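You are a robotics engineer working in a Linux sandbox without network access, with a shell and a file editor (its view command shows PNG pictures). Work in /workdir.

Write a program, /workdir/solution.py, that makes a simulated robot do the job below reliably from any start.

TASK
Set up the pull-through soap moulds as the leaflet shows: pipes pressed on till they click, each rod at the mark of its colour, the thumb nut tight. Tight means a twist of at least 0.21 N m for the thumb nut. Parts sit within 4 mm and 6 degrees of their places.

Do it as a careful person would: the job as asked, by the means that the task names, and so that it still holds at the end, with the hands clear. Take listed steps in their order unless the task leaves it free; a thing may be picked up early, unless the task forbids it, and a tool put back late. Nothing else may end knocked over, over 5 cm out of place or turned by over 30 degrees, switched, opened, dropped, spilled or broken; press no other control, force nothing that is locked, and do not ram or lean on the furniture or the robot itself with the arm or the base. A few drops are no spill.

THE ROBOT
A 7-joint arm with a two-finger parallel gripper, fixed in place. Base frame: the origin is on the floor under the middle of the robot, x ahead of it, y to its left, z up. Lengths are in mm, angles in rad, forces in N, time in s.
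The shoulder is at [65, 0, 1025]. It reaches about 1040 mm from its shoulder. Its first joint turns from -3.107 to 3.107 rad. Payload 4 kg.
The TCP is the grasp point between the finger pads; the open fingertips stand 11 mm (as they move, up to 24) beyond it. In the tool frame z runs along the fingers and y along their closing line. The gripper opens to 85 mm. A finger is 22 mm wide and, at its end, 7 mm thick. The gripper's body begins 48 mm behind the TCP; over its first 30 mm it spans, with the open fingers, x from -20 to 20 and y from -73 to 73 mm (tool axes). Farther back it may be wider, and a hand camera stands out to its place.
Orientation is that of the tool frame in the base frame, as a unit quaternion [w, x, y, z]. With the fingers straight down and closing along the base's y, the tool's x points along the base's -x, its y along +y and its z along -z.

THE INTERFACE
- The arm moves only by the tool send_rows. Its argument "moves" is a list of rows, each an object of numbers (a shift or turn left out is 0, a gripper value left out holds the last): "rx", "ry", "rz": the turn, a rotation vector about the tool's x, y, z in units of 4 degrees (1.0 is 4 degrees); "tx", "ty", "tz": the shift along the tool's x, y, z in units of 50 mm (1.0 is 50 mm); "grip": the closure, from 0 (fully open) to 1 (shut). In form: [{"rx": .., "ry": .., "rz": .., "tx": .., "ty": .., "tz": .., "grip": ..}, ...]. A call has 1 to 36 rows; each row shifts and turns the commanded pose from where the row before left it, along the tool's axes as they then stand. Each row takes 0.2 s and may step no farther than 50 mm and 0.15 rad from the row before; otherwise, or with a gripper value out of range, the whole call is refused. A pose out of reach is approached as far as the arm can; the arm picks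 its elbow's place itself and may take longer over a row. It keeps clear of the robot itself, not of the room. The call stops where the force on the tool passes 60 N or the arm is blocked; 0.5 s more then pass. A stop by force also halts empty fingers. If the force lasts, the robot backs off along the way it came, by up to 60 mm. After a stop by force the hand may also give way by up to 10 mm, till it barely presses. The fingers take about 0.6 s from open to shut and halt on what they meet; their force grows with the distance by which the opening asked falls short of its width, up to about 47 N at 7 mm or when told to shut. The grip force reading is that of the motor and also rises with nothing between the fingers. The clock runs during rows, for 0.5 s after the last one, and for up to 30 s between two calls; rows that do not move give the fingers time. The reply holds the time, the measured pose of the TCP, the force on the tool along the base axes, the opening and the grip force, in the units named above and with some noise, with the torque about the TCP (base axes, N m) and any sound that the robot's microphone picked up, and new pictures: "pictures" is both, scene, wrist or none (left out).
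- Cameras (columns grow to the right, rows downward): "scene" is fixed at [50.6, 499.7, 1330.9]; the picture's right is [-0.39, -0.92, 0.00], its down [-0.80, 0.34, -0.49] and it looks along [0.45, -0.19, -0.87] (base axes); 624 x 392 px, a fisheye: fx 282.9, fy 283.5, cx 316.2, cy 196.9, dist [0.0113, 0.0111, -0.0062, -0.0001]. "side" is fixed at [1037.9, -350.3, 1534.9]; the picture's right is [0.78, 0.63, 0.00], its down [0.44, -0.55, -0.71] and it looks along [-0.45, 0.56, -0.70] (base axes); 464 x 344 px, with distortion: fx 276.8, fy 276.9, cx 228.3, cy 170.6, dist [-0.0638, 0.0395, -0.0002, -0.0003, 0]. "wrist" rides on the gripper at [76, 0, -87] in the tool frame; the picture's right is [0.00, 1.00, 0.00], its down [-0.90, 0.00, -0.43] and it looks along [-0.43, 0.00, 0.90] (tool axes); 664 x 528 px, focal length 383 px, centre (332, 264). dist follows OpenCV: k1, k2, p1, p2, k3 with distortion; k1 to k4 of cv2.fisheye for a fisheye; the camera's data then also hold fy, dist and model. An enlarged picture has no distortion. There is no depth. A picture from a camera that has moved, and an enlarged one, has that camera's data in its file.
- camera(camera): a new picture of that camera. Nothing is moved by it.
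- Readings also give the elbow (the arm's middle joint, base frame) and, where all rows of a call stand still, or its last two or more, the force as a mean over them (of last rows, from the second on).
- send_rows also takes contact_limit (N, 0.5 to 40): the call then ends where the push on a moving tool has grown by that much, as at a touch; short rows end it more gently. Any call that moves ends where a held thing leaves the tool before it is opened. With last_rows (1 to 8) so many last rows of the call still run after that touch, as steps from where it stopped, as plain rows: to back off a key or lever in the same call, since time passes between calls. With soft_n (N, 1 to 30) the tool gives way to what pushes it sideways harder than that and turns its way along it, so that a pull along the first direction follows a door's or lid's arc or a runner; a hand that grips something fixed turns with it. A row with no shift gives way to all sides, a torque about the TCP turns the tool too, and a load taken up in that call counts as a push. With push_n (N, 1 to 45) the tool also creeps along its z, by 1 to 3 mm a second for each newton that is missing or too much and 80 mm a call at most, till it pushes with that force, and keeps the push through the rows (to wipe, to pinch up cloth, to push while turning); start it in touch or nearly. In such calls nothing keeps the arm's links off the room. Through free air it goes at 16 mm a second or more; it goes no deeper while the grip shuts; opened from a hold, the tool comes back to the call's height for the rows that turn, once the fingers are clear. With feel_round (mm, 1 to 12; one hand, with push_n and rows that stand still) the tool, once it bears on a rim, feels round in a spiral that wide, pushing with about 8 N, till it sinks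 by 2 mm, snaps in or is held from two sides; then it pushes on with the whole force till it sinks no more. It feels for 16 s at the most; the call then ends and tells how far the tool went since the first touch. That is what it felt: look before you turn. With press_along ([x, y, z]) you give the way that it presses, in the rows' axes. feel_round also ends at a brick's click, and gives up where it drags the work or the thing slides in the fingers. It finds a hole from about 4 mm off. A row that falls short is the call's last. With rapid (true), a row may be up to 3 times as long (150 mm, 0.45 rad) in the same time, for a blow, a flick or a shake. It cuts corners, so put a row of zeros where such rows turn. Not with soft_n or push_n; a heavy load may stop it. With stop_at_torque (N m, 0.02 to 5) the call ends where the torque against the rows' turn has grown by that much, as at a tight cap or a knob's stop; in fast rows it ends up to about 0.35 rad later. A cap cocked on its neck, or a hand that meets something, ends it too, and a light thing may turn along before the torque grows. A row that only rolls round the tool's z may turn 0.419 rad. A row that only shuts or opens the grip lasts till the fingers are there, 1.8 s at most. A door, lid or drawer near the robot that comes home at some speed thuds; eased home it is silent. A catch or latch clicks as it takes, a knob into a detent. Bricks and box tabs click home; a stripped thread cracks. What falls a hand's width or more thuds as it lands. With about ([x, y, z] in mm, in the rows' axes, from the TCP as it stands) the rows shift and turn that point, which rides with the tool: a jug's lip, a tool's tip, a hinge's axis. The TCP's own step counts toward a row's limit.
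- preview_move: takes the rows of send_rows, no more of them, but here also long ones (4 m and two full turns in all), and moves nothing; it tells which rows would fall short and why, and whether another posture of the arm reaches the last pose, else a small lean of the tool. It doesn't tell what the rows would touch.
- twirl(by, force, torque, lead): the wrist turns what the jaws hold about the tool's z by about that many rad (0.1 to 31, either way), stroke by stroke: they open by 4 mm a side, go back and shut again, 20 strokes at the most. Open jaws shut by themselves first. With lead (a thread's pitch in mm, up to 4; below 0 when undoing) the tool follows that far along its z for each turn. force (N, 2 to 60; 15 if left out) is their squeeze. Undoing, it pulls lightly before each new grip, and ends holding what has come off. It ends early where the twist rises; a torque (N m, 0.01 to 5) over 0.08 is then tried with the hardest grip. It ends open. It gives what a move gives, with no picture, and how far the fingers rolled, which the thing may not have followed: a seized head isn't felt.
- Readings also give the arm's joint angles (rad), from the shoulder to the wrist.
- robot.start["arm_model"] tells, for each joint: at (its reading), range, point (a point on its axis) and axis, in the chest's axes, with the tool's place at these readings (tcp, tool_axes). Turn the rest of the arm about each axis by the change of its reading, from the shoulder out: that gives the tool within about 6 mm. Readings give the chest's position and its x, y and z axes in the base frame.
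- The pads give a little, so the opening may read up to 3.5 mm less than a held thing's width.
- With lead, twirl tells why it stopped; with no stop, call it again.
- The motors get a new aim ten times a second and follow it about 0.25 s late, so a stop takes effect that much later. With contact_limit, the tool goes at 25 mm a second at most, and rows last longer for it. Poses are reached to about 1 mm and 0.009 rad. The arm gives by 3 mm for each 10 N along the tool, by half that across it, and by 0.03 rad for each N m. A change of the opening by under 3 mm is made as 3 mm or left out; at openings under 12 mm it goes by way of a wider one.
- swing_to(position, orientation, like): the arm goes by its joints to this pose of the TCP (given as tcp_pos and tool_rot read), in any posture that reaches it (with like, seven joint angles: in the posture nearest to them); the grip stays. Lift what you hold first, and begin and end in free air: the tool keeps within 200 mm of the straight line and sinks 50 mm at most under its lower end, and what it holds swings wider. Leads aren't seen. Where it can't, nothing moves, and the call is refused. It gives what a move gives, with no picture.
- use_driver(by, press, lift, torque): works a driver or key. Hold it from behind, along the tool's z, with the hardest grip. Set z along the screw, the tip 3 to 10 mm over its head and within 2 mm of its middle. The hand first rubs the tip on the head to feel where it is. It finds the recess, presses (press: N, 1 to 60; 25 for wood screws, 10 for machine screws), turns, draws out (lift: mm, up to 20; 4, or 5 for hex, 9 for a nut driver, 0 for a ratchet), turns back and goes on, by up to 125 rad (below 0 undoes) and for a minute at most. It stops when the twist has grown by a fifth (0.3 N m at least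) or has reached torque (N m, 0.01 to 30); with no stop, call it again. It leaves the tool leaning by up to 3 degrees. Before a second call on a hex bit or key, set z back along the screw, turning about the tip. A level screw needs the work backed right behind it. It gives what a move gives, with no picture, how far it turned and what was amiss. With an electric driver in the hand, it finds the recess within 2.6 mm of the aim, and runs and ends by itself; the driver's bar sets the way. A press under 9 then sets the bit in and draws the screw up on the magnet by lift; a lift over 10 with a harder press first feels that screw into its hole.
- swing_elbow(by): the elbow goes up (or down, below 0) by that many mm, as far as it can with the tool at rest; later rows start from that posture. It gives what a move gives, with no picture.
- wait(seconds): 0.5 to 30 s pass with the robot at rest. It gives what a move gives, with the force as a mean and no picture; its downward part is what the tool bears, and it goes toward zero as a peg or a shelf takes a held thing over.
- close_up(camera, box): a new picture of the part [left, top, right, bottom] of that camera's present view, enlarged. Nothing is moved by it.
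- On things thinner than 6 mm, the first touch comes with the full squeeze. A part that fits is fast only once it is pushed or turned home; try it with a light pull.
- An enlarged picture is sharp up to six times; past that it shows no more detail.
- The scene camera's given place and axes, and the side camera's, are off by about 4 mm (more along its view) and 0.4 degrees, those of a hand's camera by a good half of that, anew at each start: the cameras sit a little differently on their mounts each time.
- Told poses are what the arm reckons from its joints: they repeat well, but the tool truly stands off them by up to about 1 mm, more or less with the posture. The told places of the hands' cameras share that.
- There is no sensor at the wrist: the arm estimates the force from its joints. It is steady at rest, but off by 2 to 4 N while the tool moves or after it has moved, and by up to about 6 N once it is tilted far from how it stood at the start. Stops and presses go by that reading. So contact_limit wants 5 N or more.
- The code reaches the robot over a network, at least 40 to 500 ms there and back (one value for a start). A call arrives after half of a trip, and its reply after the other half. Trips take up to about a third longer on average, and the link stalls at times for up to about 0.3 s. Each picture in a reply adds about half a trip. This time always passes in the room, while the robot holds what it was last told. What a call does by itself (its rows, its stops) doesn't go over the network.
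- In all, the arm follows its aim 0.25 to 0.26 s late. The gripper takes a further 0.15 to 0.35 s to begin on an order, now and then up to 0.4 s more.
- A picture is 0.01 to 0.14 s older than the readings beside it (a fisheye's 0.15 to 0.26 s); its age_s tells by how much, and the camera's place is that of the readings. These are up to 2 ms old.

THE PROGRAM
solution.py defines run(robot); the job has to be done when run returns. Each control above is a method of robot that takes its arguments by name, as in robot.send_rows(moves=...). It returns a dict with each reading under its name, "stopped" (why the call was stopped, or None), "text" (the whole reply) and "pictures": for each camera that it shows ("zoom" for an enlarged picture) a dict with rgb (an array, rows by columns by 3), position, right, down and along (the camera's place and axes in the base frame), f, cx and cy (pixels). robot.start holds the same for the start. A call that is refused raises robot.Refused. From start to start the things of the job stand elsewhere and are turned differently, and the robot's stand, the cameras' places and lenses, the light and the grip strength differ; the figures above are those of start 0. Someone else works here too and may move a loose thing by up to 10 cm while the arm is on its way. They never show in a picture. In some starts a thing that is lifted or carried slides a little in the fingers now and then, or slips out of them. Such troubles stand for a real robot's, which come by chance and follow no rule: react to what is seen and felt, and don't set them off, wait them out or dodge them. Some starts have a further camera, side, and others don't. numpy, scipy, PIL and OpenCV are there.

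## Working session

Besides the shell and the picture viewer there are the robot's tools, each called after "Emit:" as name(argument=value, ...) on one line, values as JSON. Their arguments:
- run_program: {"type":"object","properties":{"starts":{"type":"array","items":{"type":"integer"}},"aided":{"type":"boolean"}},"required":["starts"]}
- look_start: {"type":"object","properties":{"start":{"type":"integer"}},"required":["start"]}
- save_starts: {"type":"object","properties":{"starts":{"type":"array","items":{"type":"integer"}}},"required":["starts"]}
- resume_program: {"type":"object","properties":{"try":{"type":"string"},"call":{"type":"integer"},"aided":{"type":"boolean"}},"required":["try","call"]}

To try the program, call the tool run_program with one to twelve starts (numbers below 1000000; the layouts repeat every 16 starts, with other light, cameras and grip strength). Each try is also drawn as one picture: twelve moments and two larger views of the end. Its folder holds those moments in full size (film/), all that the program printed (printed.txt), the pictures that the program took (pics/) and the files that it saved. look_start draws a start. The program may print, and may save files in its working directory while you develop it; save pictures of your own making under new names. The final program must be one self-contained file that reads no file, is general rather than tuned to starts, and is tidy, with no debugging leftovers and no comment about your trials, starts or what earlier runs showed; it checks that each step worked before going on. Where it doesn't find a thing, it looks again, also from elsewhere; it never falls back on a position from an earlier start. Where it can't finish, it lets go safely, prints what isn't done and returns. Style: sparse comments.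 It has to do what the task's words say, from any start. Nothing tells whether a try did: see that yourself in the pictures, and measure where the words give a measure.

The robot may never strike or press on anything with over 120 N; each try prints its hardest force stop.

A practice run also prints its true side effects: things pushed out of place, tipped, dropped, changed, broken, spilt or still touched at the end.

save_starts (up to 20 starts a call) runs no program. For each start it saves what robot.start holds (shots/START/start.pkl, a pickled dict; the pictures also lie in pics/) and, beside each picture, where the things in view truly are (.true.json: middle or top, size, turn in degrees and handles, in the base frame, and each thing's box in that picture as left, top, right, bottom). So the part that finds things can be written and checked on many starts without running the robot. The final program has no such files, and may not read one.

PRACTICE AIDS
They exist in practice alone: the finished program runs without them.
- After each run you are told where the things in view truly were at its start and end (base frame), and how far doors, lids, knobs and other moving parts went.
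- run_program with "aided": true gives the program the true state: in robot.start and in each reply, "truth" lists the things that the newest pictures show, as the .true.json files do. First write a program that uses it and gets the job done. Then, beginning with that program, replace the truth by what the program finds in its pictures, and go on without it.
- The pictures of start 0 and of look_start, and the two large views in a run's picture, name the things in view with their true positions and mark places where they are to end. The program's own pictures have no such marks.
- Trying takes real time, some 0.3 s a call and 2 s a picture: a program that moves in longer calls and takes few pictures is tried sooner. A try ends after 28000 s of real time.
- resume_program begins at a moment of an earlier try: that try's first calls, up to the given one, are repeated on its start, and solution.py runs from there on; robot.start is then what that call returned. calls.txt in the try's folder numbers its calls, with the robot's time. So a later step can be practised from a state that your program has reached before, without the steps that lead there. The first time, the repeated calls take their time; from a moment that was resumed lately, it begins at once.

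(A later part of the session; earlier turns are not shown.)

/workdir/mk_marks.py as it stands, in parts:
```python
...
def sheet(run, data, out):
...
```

View /workdir/v/marks060.png

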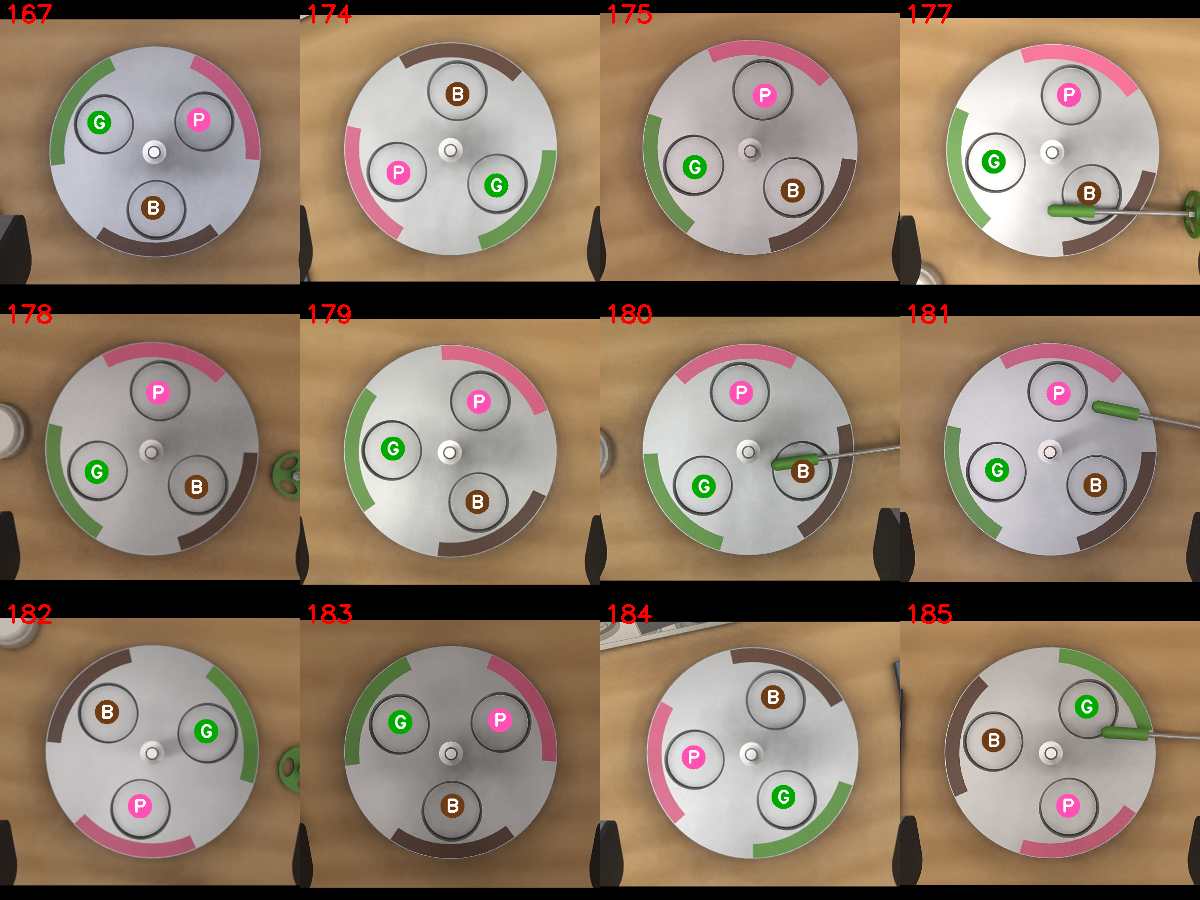

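View /workdir/runs/060_start182/film.png

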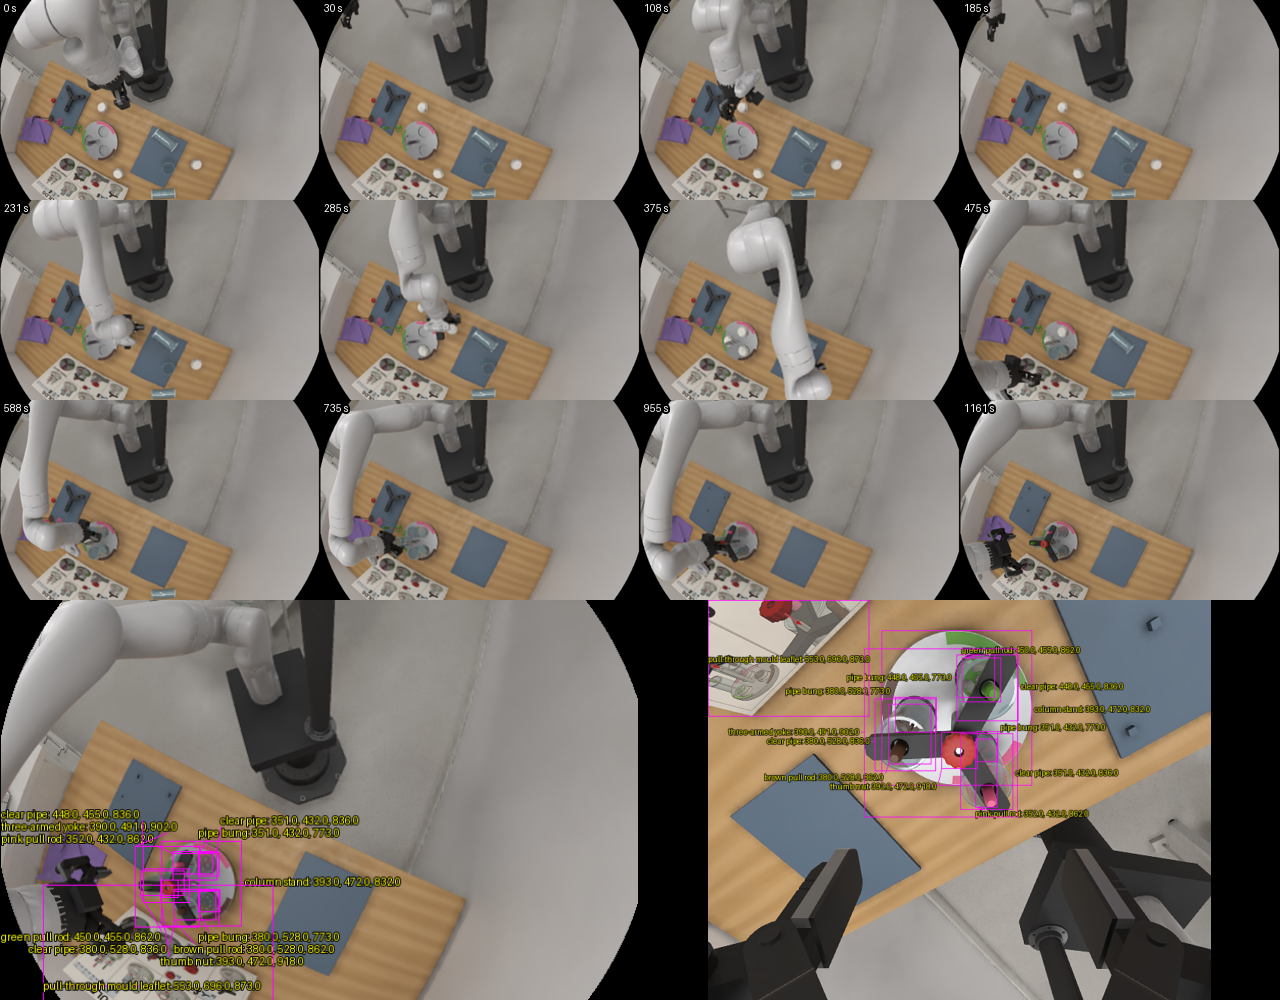

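Emit:
run_program(starts=[186,187,188,189,190,191,192,193,194,195,196,197], aided=false)

```text
start 186: the program ran to its end; ended at 853 s after 409 calls; force stops 0; side effects: none; picture: runs/061_start186/film.png
truly, at the start (base frame, mm): column stand middle [445.0, 359.0, 832.0], turned -140.0 degrees; pipe bung middle [306.0, 210.0, 755.0], turned 38.0 degrees; pipe bung middle [-29.0, 587.0, 755.0], turned 150.0 degrees; pipe bung middle [15.0, 666.0, 755.0], turned -30.0 degrees; pink pull rod middle [769.0, 285.0, 814.0], turned 34.0 degrees; green pull rod middle [585.0, 239.0, 822.0], turned 170.0 degrees; brown pull rod middle [742.0, 118.0, 822.0], turned -130.0 degrees; three-armed yoke middle [552.0, 83.0, 764.0], turned -43.0 degrees; clear pipe middle [180.0, 389.0, 773.0], turned 16.0 degrees; clear pipe middle [121.0, 580.0, 808.0], turned -45.0 degrees; clear pipe middle [202.0, 570.0, 775.0], turned -140.0 degrees; thumb nut middle [690.0, 5.0, 750.0], turned 65.0 degrees; pull rod board middle [591.0, 102.0, 749.0], turned -43.0 degrees; pull-through mould leaflet middle [597.0, 615.0, 873.0], turned -60.0 degrees
truly, at the end (base frame, mm): column stand middle [445.0, 359.0, 832.0], turned -140.0 degrees; pipe bung middle [465.0, 413.0, 773.0], turned 112.0 degrees; pipe bung middle [389.0, 350.0, 773.0], turned 104.0 degrees; pipe bung middle [482.0, 316.0, 773.0], turned -128.0 degrees; pink pull rod middle [483.0, 316.0, 862.0], turned 53.0 degrees; green pull rod middle [466.0, 414.0, 862.0], turned 179.0 degrees; brown pull rod middle [390.0, 350.0, 862.0], turned -99.0 degrees; three-armed yoke middle [453.0, 378.0, 902.0], turned -20.0 degrees; clear pipe middle [389.0, 350.0, 836.0], turned -96.0 degrees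; clear pipe middle [465.0, 413.0, 836.0], turned -87.0 degrees; clear pipe middle [482.0, 316.0, 836.0], turned 140.0 degrees; thumb nut middle [445.0, 359.0, 918.0], turned 110.0 degrees; pull-through mould leaflet middle [597.0, 615.0, 873.0], turned -60.0 degrees
Done: pipes clicked on, rods at their marks, yoke on, thumb nut tight.

start 187: the program ran to its end; ended at 1121 s after 550 calls; force stops 0; side effects: none; picture: runs/061_start187/film.png
truly, at the start (base frame, mm): column stand middle [410.0, 371.0, 832.0], turned 34.0 degrees; pipe bung middle [321.0, 215.0, 755.0], turned 134.0 degrees; pipe bung middle [177.0, 331.0, 755.0], turned -95.0 degrees; pipe bung middle [192.0, 611.0, 763.0], turned 115.0 degrees; pink pull rod middle [753.0, 359.0, 814.0], turned 4.0 degrees; green pull rod middle [480.0, 313.0, 770.0], turned -128.0 degrees; brown pull rod middle [797.0, 17.0, 755.0], turned -143.0 degrees; three-armed yoke middle [531.0, 94.0, 764.0], turned -46.0 degrees; clear pipe middle [100.0, 459.0, 776.0], turned -57.0 degrees; clear pipe middle [111.0, 571.0, 808.0], turned -47.0 degrees; clear pipe middle [131.0, 684.0, 773.0], turned 39.0 degrees; thumb nut middle [642.0, -50.0, 750.0], turned 158.0 degrees; pipe board middle [145.0, 535.0, 744.0], turned -47.0 degrees; pull-through mould leaflet middle [598.0, 622.0, 873.0], turned -31.0 degrees
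truly, at the end (base frame, mm): column stand middle [410.0, 371.0, 832.0], turned 34.0 degrees; pipe bung middle [384.0, 319.0, 773.0], turned 23.0 degrees; pipe bung middle [377.0, 419.0, 773.0], turned -79.0 degrees; pipe bung middle [468.0, 376.0, 773.0], turned 176.0 degrees; pink pull rod middle [378.0, 420.0, 862.0], turned 29.0 degrees; green pull rod middle [384.0, 319.0, 862.0], turned -108.0 degrees; brown pull rod middle [467.0, 375.0, 862.0], turned -117.0 degrees; three-armed yoke middle [428.0, 372.0, 902.0], turned -86.0 degrees; clear pipe middle [377.0, 419.0, 836.0], turned -27.0 degrees; clear pipe middle [468.0, 376.0, 836.0], turned -94.0 degrees; clear pipe middle [384.0, 319.0, 836.0], turned 32.0 degrees; thumb nut middle [410.0, 371.0, 918.0], turned -174.0 degrees; pull-through mould leaflet middle [598.0, 622.0, 873.0], turned -31.0 degrees
the pipe has slipped out of the fingers
the place for the pipe is not free
the place for the pipe is not free
Done: pipes clicked on, rods at their marks, yoke on, thumb nut tight.

start 188: the program ran to its end; ended at 913 s after 436 calls; force stops 0; side effects: none; picture: runs/061_start188/film.png
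truly, at the start (base frame, mm): column stand middle [505.0, 320.0, 832.0], turned -153.0 degrees; pipe bung middle [374.0, 139.0, 755.0], turned -94.0 degrees; pipe bung middle [263.0, 286.0, 755.0], turned -155.0 degrees; pipe bung middle [430.0, 543.0, 755.0], turned 91.0 degrees; pink pull rod middle [712.0, 132.0, 822.0], turned -42.0 degrees; green pull rod middle [639.0, 172.0, 822.0], turned -174.0 degrees; brown pull rod middle [796.0, 93.0, 822.0], turned 143.0 degrees; three-armed yoke middle [607.0, 38.0, 764.0], turned -42.0 degrees; clear pipe middle [28.0, 556.0, 768.0], turned -36.0 degrees; clear pipe middle [192.0, 510.0, 808.0], turned -45.0 degrees; clear pipe middle [291.0, 573.0, 776.0], turned -68.0 degrees; thumb nut middle [768.0, -26.0, 750.0], turned 138.0 degrees; pull rod board middle [645.0, 58.0, 749.0], turned -42.0 degrees
truly, at the end (base frame, mm): column stand middle [505.0, 320.0, 832.0], turned -153.0 degrees; pipe bung middle [531.0, 268.0, 773.0], turned -132.0 degrees; pipe bung middle [536.0, 368.0, 773.0], turned 162.0 degrees; pipe bung middle [446.0, 322.0, 773.0], turned 168.0 degrees; pink pull rod middle [532.0, 268.0, 862.0], turned -20.0 degrees; green pull rod middle [536.0, 368.0, 862.0], turned -149.0 degrees; brown pull rod middle [447.0, 322.0, 862.0], turned 169.0 degrees; three-armed yoke middle [516.0, 336.0, 902.0], turned -32.0 degrees; clear pipe middle [531.0, 268.0, 836.0], turned -37.0 degrees; clear pipe middle [536.0, 368.0, 836.0], turned -84.0 degrees; clear pipe middle [446.0, 322.0, 836.0], turned -163.0 degrees; thumb nut middle [505.0, 320.0, 918.0], turned 132.0 degrees; pull-through mould leaflet middle [697.0, 519.0, 873.0], turned -43.0 degrees
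Done: pipes clicked on, rods at their marks, yoke on, thumb nut tight.

start 189: the program ran to its end; ended at 1015 s after 455 calls; force stops 0; side effects: none; picture: runs/061_start189/film.png
truly, at the start (base frame, mm): column stand middle [454.0, 16.0, 832.0], turned -167.0 degrees; pipe bung middle [371.0, 197.0, 759.0], turned 92.0 degrees; pipe bung middle [279.0, 486.0, 755.0], turned -108.0 degrees; pipe bung middle [273.0, 156.0, 755.0], turned -69.0 degrees; pink pull rod middle [476.0, -329.0, 822.0], turned 140.0 degrees; green pull rod middle [531.0, -152.0, 814.0], turned -93.0 degrees; brown pull rod middle [443.0, -446.0, 822.0], turned -4.0 degrees; three-armed yoke middle [346.0, -306.0, 764.0], turned -101.0 degrees; clear pipe middle [326.0, 280.0, 776.0], turned -169.0 degrees; clear pipe middle [396.0, 375.0, 808.0], turned -90.0 degrees; clear pipe middle [650.0, 355.0, 768.0], turned -150.0 degrees; thumb nut middle [350.0, -398.0, 758.0], turned -101.0 degrees; pipe board middle [396.0, 325.0, 744.0], turned -90.0 degrees
truly, at the end (base frame, mm): column stand middle [454.0, 16.0, 832.0], turned -167.0 degrees; pipe bung middle [467.0, -40.0, 773.0], turned 87.0 degrees; pipe bung middle [496.0, 56.0, 773.0], turned -178.0 degrees; pipe bung middle [398.0, 32.0, 773.0], turned 36.0 degrees; pink pull rod middle [467.0, -40.0, 862.0], turned 172.0 degrees; green pull rod middle [495.0, 55.0, 862.0], turned -70.0 degrees; brown pull rod middle [399.0, 32.0, 862.0], turned 49.0 degrees; three-armed yoke middle [468.0, 29.0, 902.0], turned -47.0 degrees; clear pipe middle [467.0, -40.0, 836.0], turned 142.0 degrees; clear pipe middle [496.0, 56.0, 836.0], turned -136.0 degrees; clear pipe middle [398.0, 32.0,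 836.0], turned 150.0 degrees; thumb nut middle [454.0, 16.0, 918.0], turned -63.0 degrees; pull-through mould leaflet middle [762.0, 52.0, 873.0], turned -88.0 degrees
the bung has slipped out of the fingers
Done: pipes clicked on, rods at their marks, yoke on, thumb nut tight.

start 190: the program ran to its end; ended at 1160 s after 560 calls; force stops 0; side effects: none; picture: runs/061_start190/film.png
truly, at the start (base frame, mm): column stand middle [470.0, -96.0, 832.0], turned 10.0 degrees; pipe bung middle [243.0, 65.0, 759.0], turned 98.0 degrees; pipe bung middle [251.0, -41.0, 755.0], turned -97.0 degrees; pipe bung middle [499.0, 182.0, 763.0], turned 173.0 degrees; pink pull rod middle [491.0, -433.0, 822.0], turned -94.0 degrees; green pull rod middle [475.0, -328.0, 822.0], turned -173.0 degrees; brown pull rod middle [466.0, -654.0, 755.0], turned -173.0 degrees; three-armed yoke middle [351.0, -408.0, 764.0], turned -94.0 degrees; clear pipe middle [311.0, 258.0, 775.0], turned 125.0 degrees; clear pipe middle [403.0, 228.0, 808.0], turned -93.0 degrees; clear pipe middle [498.0, 265.0, 776.0], turned -135.0 degrees; thumb nut middle [303.0, -526.0, 758.0], turned 145.0 degrees; pipe board middle [401.0, 178.0, 744.0], turned -93.0 degrees; pull-through mould leaflet middle [767.0, -120.0, 873.0], turned -78.0 degrees
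truly, at the end (base frame, mm): column stand middle [470.0, -96.0, 832.0], turned 10.0 degrees; pipe bung middle [425.0, -134.0, 773.0], turned 76.0 degrees; pipe bung middle [524.0, -116.0, 773.0], turned -83.0 degrees; pipe bung middle [460.0, -40.0, 773.0], turned -169.0 degrees; pink pull rod middle [461.0, -40.0, 862.0], turned -51.0 degrees; green pull rod middle [424.0, -134.0, 862.0], turned -160.0 degrees; brown pull rod middle [524.0, -117.0, 862.0], turned -87.0 degrees; three-armed yoke middle [467.0, -78.0, 902.0], turned 9.0 degrees; clear pipe middle [524.0, -116.0, 836.0], turned 147.0 degrees; clear pipe middle [460.0, -40.0, 836.0], turned -150.0 degrees; clear pipe middle [425.0, -134.0, 836.0], turned -179.0 degrees; thumb nut middle [470.0, -96.0, 918.0], turned 177.0 degrees; pull-through mould leaflet middle [767.0, -120.0, 873.0], turned -78.0 degrees
the brown rod is not where it was
Done: pipes clicked on, rods at their marks, yoke on, thumb nut tight.

start 191: the program ran to its end; ended at 966 s after 461 calls; force stops 0; side effects: none; picture: runs/061_start191/film.png
truly, at the start (base frame, mm): column stand middle [523.0, -93.0, 832.0], turned -114.0 degrees; pipe bung middle [301.0, -86.0, 755.0], turned -111.0 degrees; pipe bung middle [515.0, 104.0, 760.0], turned -45.0 degrees; pipe bung middle [330.0, 147.0, 761.0], turned -18.0 degrees; pink pull rod middle [642.0, -381.0, 814.0], turned 6.0 degrees; green pull rod middle [540.0, -297.0, 822.0], turned -145.0 degrees; brown pull rod middle [560.0, -472.0, 822.0], turned 137.0 degrees; three-armed yoke middle [406.0, -362.0, 764.0], turned -92.0 degrees; clear pipe middle [364.0, 263.0, 776.0], turned 3.0 degrees; clear pipe middle [447.0, 287.0, 808.0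], turned -102.0 degrees; clear pipe middle [551.0, 275.0, 776.0], turned -33.0 degrees; thumb nut middle [360.0, -518.0, 750.0], turned 88.0 degrees; pull-through mould leaflet middle [817.0, -120.0, 873.0], turned -80.0 degrees; pull rod board middle [446.0, -378.0, 749.0], turned -92.0 degrees
truly, at the end (base frame, mm): column stand middle [523.0, -93.0, 832.0], turned -114.0 degrees; pipe bung middle [575.0, -116.0, 773.0], turned -68.0 degrees; pipe bung middle [476.0, -126.0, 773.0], turned -128.0 degrees; pipe bung middle [516.0, -35.0, 773.0], turned 1.0 degrees; pink pull rod middle [574.0, -116.0, 862.0], turned 33.0 degrees; green pull rod middle [517.0, -35.0, 862.0], turned -127.0 degrees; brown pull rod middle [475.0, -126.0, 862.0], turned 157.0 degrees; three-armed yoke middle [540.0, -101.0, 902.0], turned -114.0 degrees; clear pipe middle [575.0, -116.0, 836.0], turned 153.0 degrees; clear pipe middle [516.0, -35.0, 836.0], turned 175.0 degrees; clear pipe middle [476.0, -126.0, 836.0], turned -133.0 degrees; thumb nut middle [523.0, -93.0, 918.0], turned 117.0 degrees; pull-through mould leaflet middle [817.0, -120.0, 873.0], turned -80.0 degrees
the pipe is not where it was
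Done: pipes clicked on, rods at their marks, yoke on, thumb nut tight.

start 192: the program ran to its end; ended at 1077 s after 512 calls; force stops 0; side effects: none; picture: runs/061_start192/film.png
truly, at the start (base frame, mm): column stand middle [515.0, 408.0, 832.0], turned -45.0 degrees; pipe bung middle [315.0, 345.0, 755.0], turned -38.0 degrees; pipe bung middle [386.0, 508.0, 755.0], turned 9.0 degrees; pipe bung middle [79.0, 642.0, 755.0], turned 13.0 degrees; pink pull rod middle [737.0, 154.0, 822.0], turned -50.0 degrees; green pull rod middle [693.0, 341.0, 814.0], turned 148.0 degrees; brown pull rod middle [860.0, -28.0, 755.0], turned -138.0 degrees; three-armed yoke middle [619.0, 74.0, 764.0], turned -50.0 degrees; clear pipe middle [212.0, 477.0, 776.0], turned 83.0 degrees; clear pipe middle [192.0, 580.0, 808.0], turned -45.0 degrees; clear pipe middle [292.0, 644.0, 776.0], turned -169.0 degrees; thumb nut middle [693.0, 19.0, 758.0], turned -50.0 degrees; pipe board middle [227.0, 545.0, 744.0], turned -45.0 degrees
truly, at the end (base frame, mm): column stand middle [515.0, 408.0, 832.0], turned -45.0 degrees; pipe bung middle [529.0, 352.0, 773.0], turned -123.0 degrees; pipe bung middle [555.0, 449.0, 773.0], turned -40.0 degrees; pipe bung middle [458.0, 423.0, 773.0], turned 52.0 degrees; pink pull rod middle [555.0, 448.0, 862.0], turned -12.0 degrees; green pull rod middle [459.0, 424.0, 862.0], turned 171.0 degrees; brown pull rod middle [528.0, 353.0, 862.0], turned -38.0 degrees; three-armed yoke middle [528.0, 421.0, 902.0], turned -46.0 degrees; clear pipe middle [529.0, 352.0, 836.0], turned 81.0 degrees; clear pipe middle [555.0, 449.0, 836.0], turned -81.0 degrees; clear pipe middle [458.0, 423.0, 836.0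], turned -169.0 degrees; thumb nut middle [515.0, 408.0, 918.0], turned -9.0 degrees; pull-through mould leaflet middle [722.0, 561.0, 873.0], turned -36.0 degrees
the fingers missed the bung
the bung is not where it was
the pipe is not where it was
Done: pipes clicked on, rods at their marks, yoke on, thumb nut tight.

start 193: the program ran to its end; ended at 1210 s after 517 calls; force stops 0; side effects: none; picture: runs/061_start193/film.png
truly, at the start (base frame, mm): column stand middle [490.0, 79.0, 832.0], turned -98.0 degrees; pipe bung middle [442.0, 557.0, 755.0], turned -86.0 degrees; pipe bung middle [322.0, 195.0, 755.0], turned 173.0 degrees; pipe bung middle [398.0, 288.0, 763.0], turned 79.0 degrees; pink pull rod middle [481.0, -228.0, 822.0], turned 36.0 degrees; green pull rod middle [443.0, 0.0, 770.0], turned -31.0 degrees; brown pull rod middle [520.0, -296.0, 822.0], turned -89.0 degrees; three-armed yoke middle [355.0, -218.0, 764.0], turned -79.0 degrees; clear pipe middle [313.0, 494.0, 772.0], turned 159.0 degrees; clear pipe middle [396.0, 425.0, 808.0], turned -90.0 degrees; clear pipe middle [597.0, 483.0, 768.0], turned -154.0 degrees; thumb nut middle [333.0, -362.0, 753.0], turned -80.0 degrees; pull rod board middle [398.0, -226.0, 749.0], turned -79.0 degrees; pull-through mould leaflet middle [759.0, 41.0, 873.0], turned -87.0 degrees
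truly, at the end (base frame, mm): column stand middle [490.0, 79.0, 832.0], turned -98.0 degrees; pipe bung middle [547.0, 71.0, 773.0], turned -106.0 degrees; pipe bung middle [468.0, 133.0, 773.0], turned -159.0 degrees; pipe bung middle [454.0, 33.0, 773.0], turned -46.0 degrees; pink pull rod middle [547.0, 71.0, 862.0], turned 68.0 degrees; green pull rod middle [468.0, 133.0, 862.0], turned -45.0 degrees; brown pull rod middle [454.0, 34.0, 862.0], turned -49.0 degrees; three-armed yoke middle [509.0, 76.0, 902.0], turned -98.0 degrees; clear pipe middle [547.0, 71.0, 836.0], turned -42.0 degrees; clear pipe middle [468.0, 133.0, 836.0], turned -156.0 degrees; clear pipe middle [454.0, 33.0, 836.0], turned -162.0 degrees; thumb nut middle [490.0, 79.0, 918.0], turned 1.0 degrees; pull-through mould leaflet middle [759.0, 41.0, 873.0], turned -87.0 degrees
the fingers missed the bung
the bung is not where it was
the pipe is not where it was
Done: pipes clicked on, rods at their marks, yoke on, thumb nut tight.

start 194: the program ran to its end; ended at 967 s after 457 calls; force stops 0; side effects: none; picture: runs/061_start194/film.png
truly, at the start (base frame, mm): column stand middle [546.0, 70.0, 832.0], turned -90.0 degrees; pipe bung middle [542.0, 228.0, 755.0], turned 28.0 degrees; pipe bung middle [432.0, 547.0, 755.0], turned -146.0 degrees; pipe bung middle [337.0, 175.0, 755.0], turned 57.0 degrees; pink pull rod middle [700.0, -212.0, 755.0], turned -47.0 degrees; green pull rod middle [539.0, -82.0, 814.0], turned -83.0 degrees; brown pull rod middle [539.0, -319.0, 822.0], turned -92.0 degrees; three-armed yoke middle [401.0, -225.0, 764.0], turned -92.0 degrees; clear pipe middle [319.0, 409.0, 776.0], turned -40.0 degrees; clear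 pipe middle [446.0, 425.0, 808.0], turned -90.0 degrees; clear pipe middle [572.0, 331.0, 776.0], turned 132.0 degrees; thumb nut middle [490.0, -415.0, 750.0], turned 175.0 degrees; pull rod board middle [441.0, -241.0, 749.0], turned -92.0 degrees
truly, at the end (base frame, mm): column stand middle [546.0, 70.0, 832.0], turned -90.0 degrees; pipe bung middle [603.0, 70.0, 773.0], turned 27.0 degrees; pipe bung middle [516.0, 19.0, 773.0], turned -3.0 degrees; pipe bung middle [516.0, 120.0, 773.0], turned 99.0 degrees; pink pull rod middle [603.0, 69.0, 862.0], turned 177.0 degrees; green pull rod middle [517.0, 121.0, 862.0], turned -55.0 degrees; brown pull rod middle [517.0, 20.0, 862.0], turned -54.0 degrees; three-armed yoke middle [565.0, 69.0, 902.0], turned -90.0 degrees; clear pipe middle [516.0, 19.0, 836.0], turned -121.0 degrees; clear pipe middle [603.0, 70.0, 836.0], turned -127.0 degrees; clear pipe middle [516.0, 120.0, 836.0], turned 68.0 degrees; thumb nut middle [546.0, 70.0, 918.0], turned -151.0 degrees; pull-through mould leaflet middle [822.0, 104.0, 873.0], turned -83.0 degrees
Done: pipes clicked on, rods at their marks, yoke on, thumb nut tight.

start 195: the program ran to its end; ended at 984 s after 454 calls; force stops 0; side effects: none; picture: runs/061_start195/film.png
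truly, at the start (base frame, mm): column stand middle [407.0, 455.0, 832.0], turned -68.0 degrees; pipe bung middle [201.0, 394.0, 755.0], turned -126.0 degrees; pipe bung middle [291.0, 650.0, 760.0], turned 20.0 degrees; pipe bung middle [197.0, 835.0, 755.0], turned -103.0 degrees; pink pull rod middle [687.0, 251.0, 822.0], turned 175.0 degrees; green pull rod middle [613.0, 301.0, 822.0], turned -124.0 degrees; brown pull rod middle [711.0, 159.0, 822.0], turned -74.0 degrees; three-armed yoke middle [561.0, 146.0, 764.0], turned -49.0 degrees; clear pipe middle [50.0, 486.0, 776.0], turned 50.0 degrees; clear pipe middle [97.0, 635.0, 808.0], turned -49.0 degrees; clear pipe middle [166.0, 696.0, 808.0], turned -49.0 degrees; thumb nut middle [636.0, 92.0, 758.0], turned -49.0 degrees; pull rod board middle [602.0, 162.0, 749.0], turned -49.0 degrees
truly, at the end (base frame, mm): column stand middle [407.0, 455.0, 832.0], turned -68.0 degrees; pipe bung middle [398.0, 397.0, 773.0], turned 101.0 degrees; pipe bung middle [460.0, 476.0, 773.0], turned -86.0 degrees; pipe bung middle [360.0, 491.0, 773.0], turned -106.0 degrees; pink pull rod middle [461.0, 476.0, 862.0], turned -162.0 degrees; green pull rod middle [361.0, 490.0, 862.0], turned -94.0 degrees; brown pull rod middle [398.0, 397.0, 862.0], turned -40.0 degrees; three-armed yoke middle [424.0, 462.0, 902.0], turned -68.0 degrees; clear pipe middle [398.0, 397.0, 836.0], turned 71.0 degrees; clear pipe middle [460.0, 476.0, 836.0], turned -83.0 degrees; clear pipe middle [360.0, 491.0, 836.0], turned -121.0 degrees; thumb nut middle [407.0, 455.0, 918.0], turned -16.0 degrees; pull-through mould leaflet middle [645.0, 629.0, 873.0], turned -49.0 degrees
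the pipe is not where it was
the fingers missed the bung
the bung is not where it was
Done: pipes clicked on, rods at their marks, yoke on, thumb nut tight.

start 196: the program ran to its end; ended at 1011 s after 478 calls; force stops 0; side effects: none; picture: runs/061_start196/film.png
truly, at the start (base frame, mm): column stand middle [496.0, -33.0, 832.0], turned -86.0 degrees; pipe bung middle [277.0, -27.0, 755.0], turned 24.0 degrees; pipe bung middle [350.0, 159.0, 755.0], turned -123.0 degrees; pipe bung middle [504.0, 138.0, 755.0], turned 66.0 degrees; pink pull rod middle [496.0, -354.0, 822.0], turned -85.0 degrees; green pull rod middle [485.0, -128.0, 769.0], turned 5.0 degrees; brown pull rod middle [515.0, -441.0, 822.0], turned -123.0 degrees; three-armed yoke middle [355.0, -351.0, 764.0], turned -85.0 degrees; clear pipe middle [282.0, 345.0, 776.0], turned 88.0 degrees; clear pipe middle [410.0, 338.0, 808.0], turned -97.0 degrees; clear pipe middle [511.0, 312.0, 776.0], turned 103.0 degrees; thumb nut middle [421.0, -508.0, 750.0], turned 116.0 degrees; pull rod board middle [397.0, -363.0, 749.0], turned -85.0 degrees
truly, at the end (base frame, mm): column stand middle [496.0, -33.0, 832.0], turned -86.0 degrees; pipe bung middle [471.0, -85.0, 773.0], turned -46.0 degrees; pipe bung middle [553.0, -28.0, 773.0], turned 170.0 degrees; pipe bung middle [463.0, 15.0, 773.0], turned 126.0 degrees; pink pull rod middle [553.0, -29.0, 862.0], turned -44.0 degrees; green pull rod middle [464.0, 15.0, 862.0], turned 153.0 degrees; brown pull rod middle [471.0, -85.0, 862.0], turned -87.0 degrees; three-armed yoke middle [515.0, -31.0, 902.0], turned -86.0 degrees; clear pipe middle [471.0, -85.0, 836.0], turned -90.0 degrees; clear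 pipe middle [553.0, -28.0, 836.0], turned -149.0 degrees; clear pipe middle [463.0, 15.0, 836.0], turned 172.0 degrees; thumb nut middle [496.0, -33.0, 918.0], turned 148.0 degrees; pull-through mould leaflet middle [754.0, -57.0, 873.0], turned -94.0 degrees
the fingers missed the bung
the bung is not where it was
Done: pipes clicked on, rods at their marks, yoke on, thumb nut tight.

start 197: the program ran to its end; ended at 1084 s after 507 calls; force stops 0; side effects: none; picture: runs/061_start197/film.png
truly, at the start (base frame, mm): column stand middle [435.0, 446.0, 832.0], turned -47.0 degrees; pipe bung middle [364.0, 278.0, 755.0], turned 76.0 degrees; pipe bung middle [72.0, 595.0, 763.0], turned -45.0 degrees; pipe bung middle [13.0, 519.0, 755.0], turned -70.0 degrees; pink pull rod middle [678.0, 187.0, 822.0], turned 116.0 degrees; green pull rod middle [540.0, 395.0, 770.0], turned 44.0 degrees; brown pull rod middle [834.0, 74.0, 755.0], turned -134.0 degrees; three-armed yoke middle [561.0, 135.0, 764.0], turned -49.0 degrees; clear pipe middle [193.0, 450.0, 768.0], turned -27.0 degrees; clear pipe middle [121.0, 651.0, 808.0], turned -45.0 degrees; clear pipe middle [186.0, 716.0, 808.0], turned -45.0 degrees; thumb nut middle [669.0, 72.0, 758.0], turned 153.0 degrees; pull rod board middle [602.0, 150.0, 749.0], turned -49.0 degrees
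truly, at the end (base frame, mm): column stand middle [435.0, 446.0, 832.0], turned -47.0 degrees; pipe bung middle [447.0, 389.0, 773.0], turned 2.0 degrees; pipe bung middle [477.0, 485.0, 773.0], turned 37.0 degrees; pipe bung middle [379.0, 463.0, 773.0], turned -46.0 degrees; pink pull rod middle [476.0, 485.0, 862.0], turned 149.0 degrees; green pull rod middle [379.0, 464.0, 862.0], turned 113.0 degrees; brown pull rod middle [448.0, 389.0, 862.0], turned -162.0 degrees; three-armed yoke middle [448.0, 459.0, 902.0], turned -47.0 degrees; clear pipe middle [447.0, 389.0, 836.0], turned -72.0 degrees; clear pipe middle [477.0, 485.0, 836.0], turned -79.0 degrees; clear pipe middle [379.0, 463.0, 836.0], turned -88.0 degrees; thumb nut middle [435.0, 446.0, 918.0], turned 167.0 degrees; pull-through mould leaflet middle [651.0, 645.0, 873.0], turned -28.0 degrees
the brown rod is not where it was
Done: pipes clicked on, rods at their marks, yoke on, thumb nut tight.
```

```bash
cd /workdir; cmp solution.py sol_060.py && echo "solution.py is the tested build"; python3 -c "
import mk_marks
mk_marks.sheet('061', {186:((445,359),(483,316),(466,414),(390,350)),187:((410,371),(378,420),(384,319),(467,375)),188:((505,320),(532,268),(536,368),(447,322)),189:((454,16),(467,-40),(495,55),(399,32)),190:((470,-96),(461,-40),(424,-134),(524,-117)),191:((523,-93),(574,-116),(517,-35),(475,-126)),192:((515,408),(555,448),(459,424),(528,353)),193:((490,79),(547,71),(468,133),(454,34)),194:((546,70),(603,69),(517,121),(517,20)),195:((407,455),(461,476),(361,490),(398,397)),196:((496,-33),(553,-29),(464,15),(471,-85)),197:((435,446),(476,485),(379,464),(448,389))}, 'v/marks061.png')"; cat runs/060_*/printed.txt runs/061_*/printed.txt | sort | uniq -c | sort -rn; grep -l slipped runs/06[01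]_*/printed.txt | wc -l; grep -l missed runs/06[01]_*/printed.txt | wc -l; grep -c "truth" solution.py; head -5 solution.py
```

```text
solution.py is the tested build
     24 Done: pipes clicked on, rods at their marks, yoke on, thumb nut tight.
     10 the pipe is not where it was
      5 the fingers missed the bung
      5 the bung is not where it was
      3 the pipe has slipped out of the fingers
      3 the brown rod is not where it was
      2 the place for the pipe is not free
      2 found no way for the arm
      1 the yoke has slipped out of the fingers
      1 the pipe could not be made out in the hand
      1 the nut has slipped out of the fingers
      1 the bung sits askew in the hand
      1 the bung lies otherwise than it seemed
      1 the bung has slipped out of the fingers
4
5
0
"""Sets up the pull-through soap moulds: bungs, pipes, rods, yoke, thumb nut.

Lengths are in mm. A pose is a 4x4 matrix. A part's frame has its origin in the
middle of its underside and z along its axis, as it stands in the finished mould.
"""
```

View /workdir/v/marks061.png

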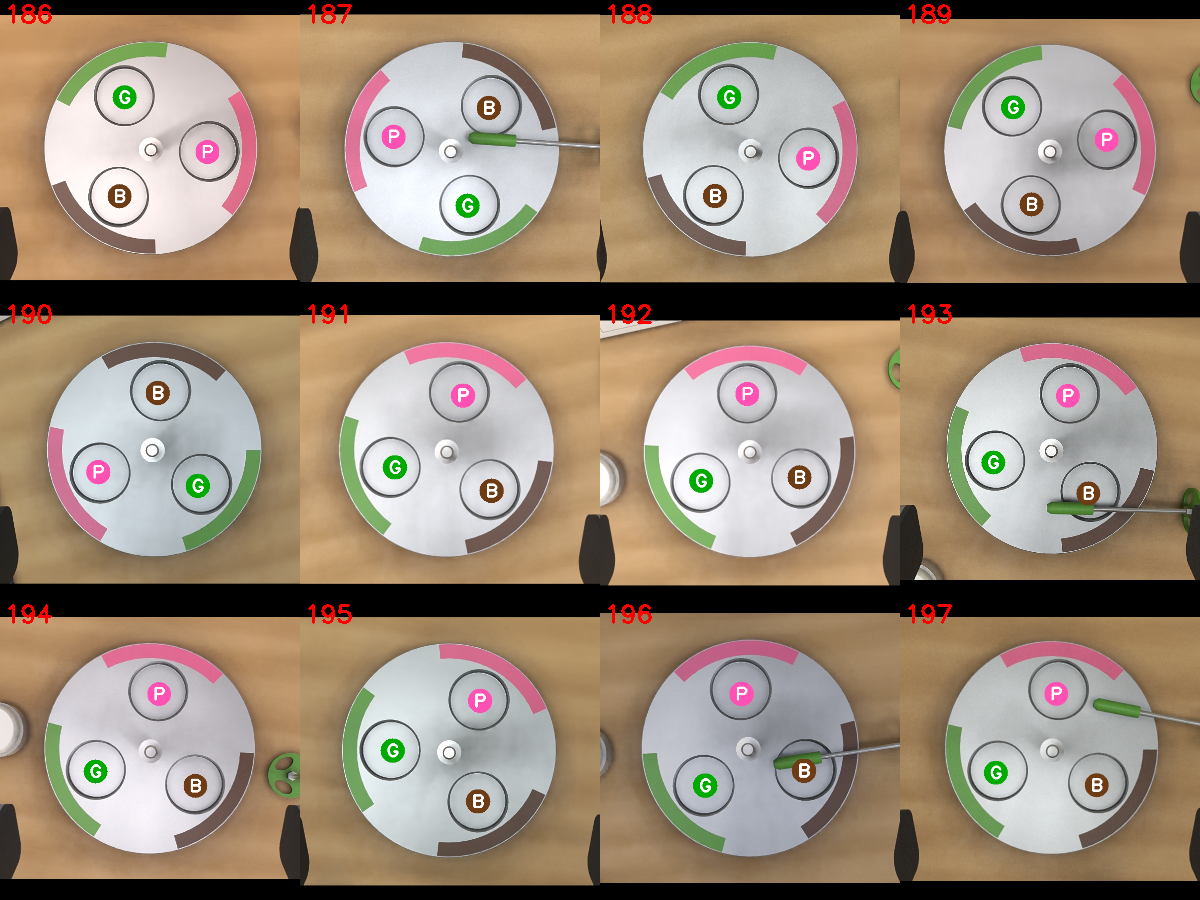

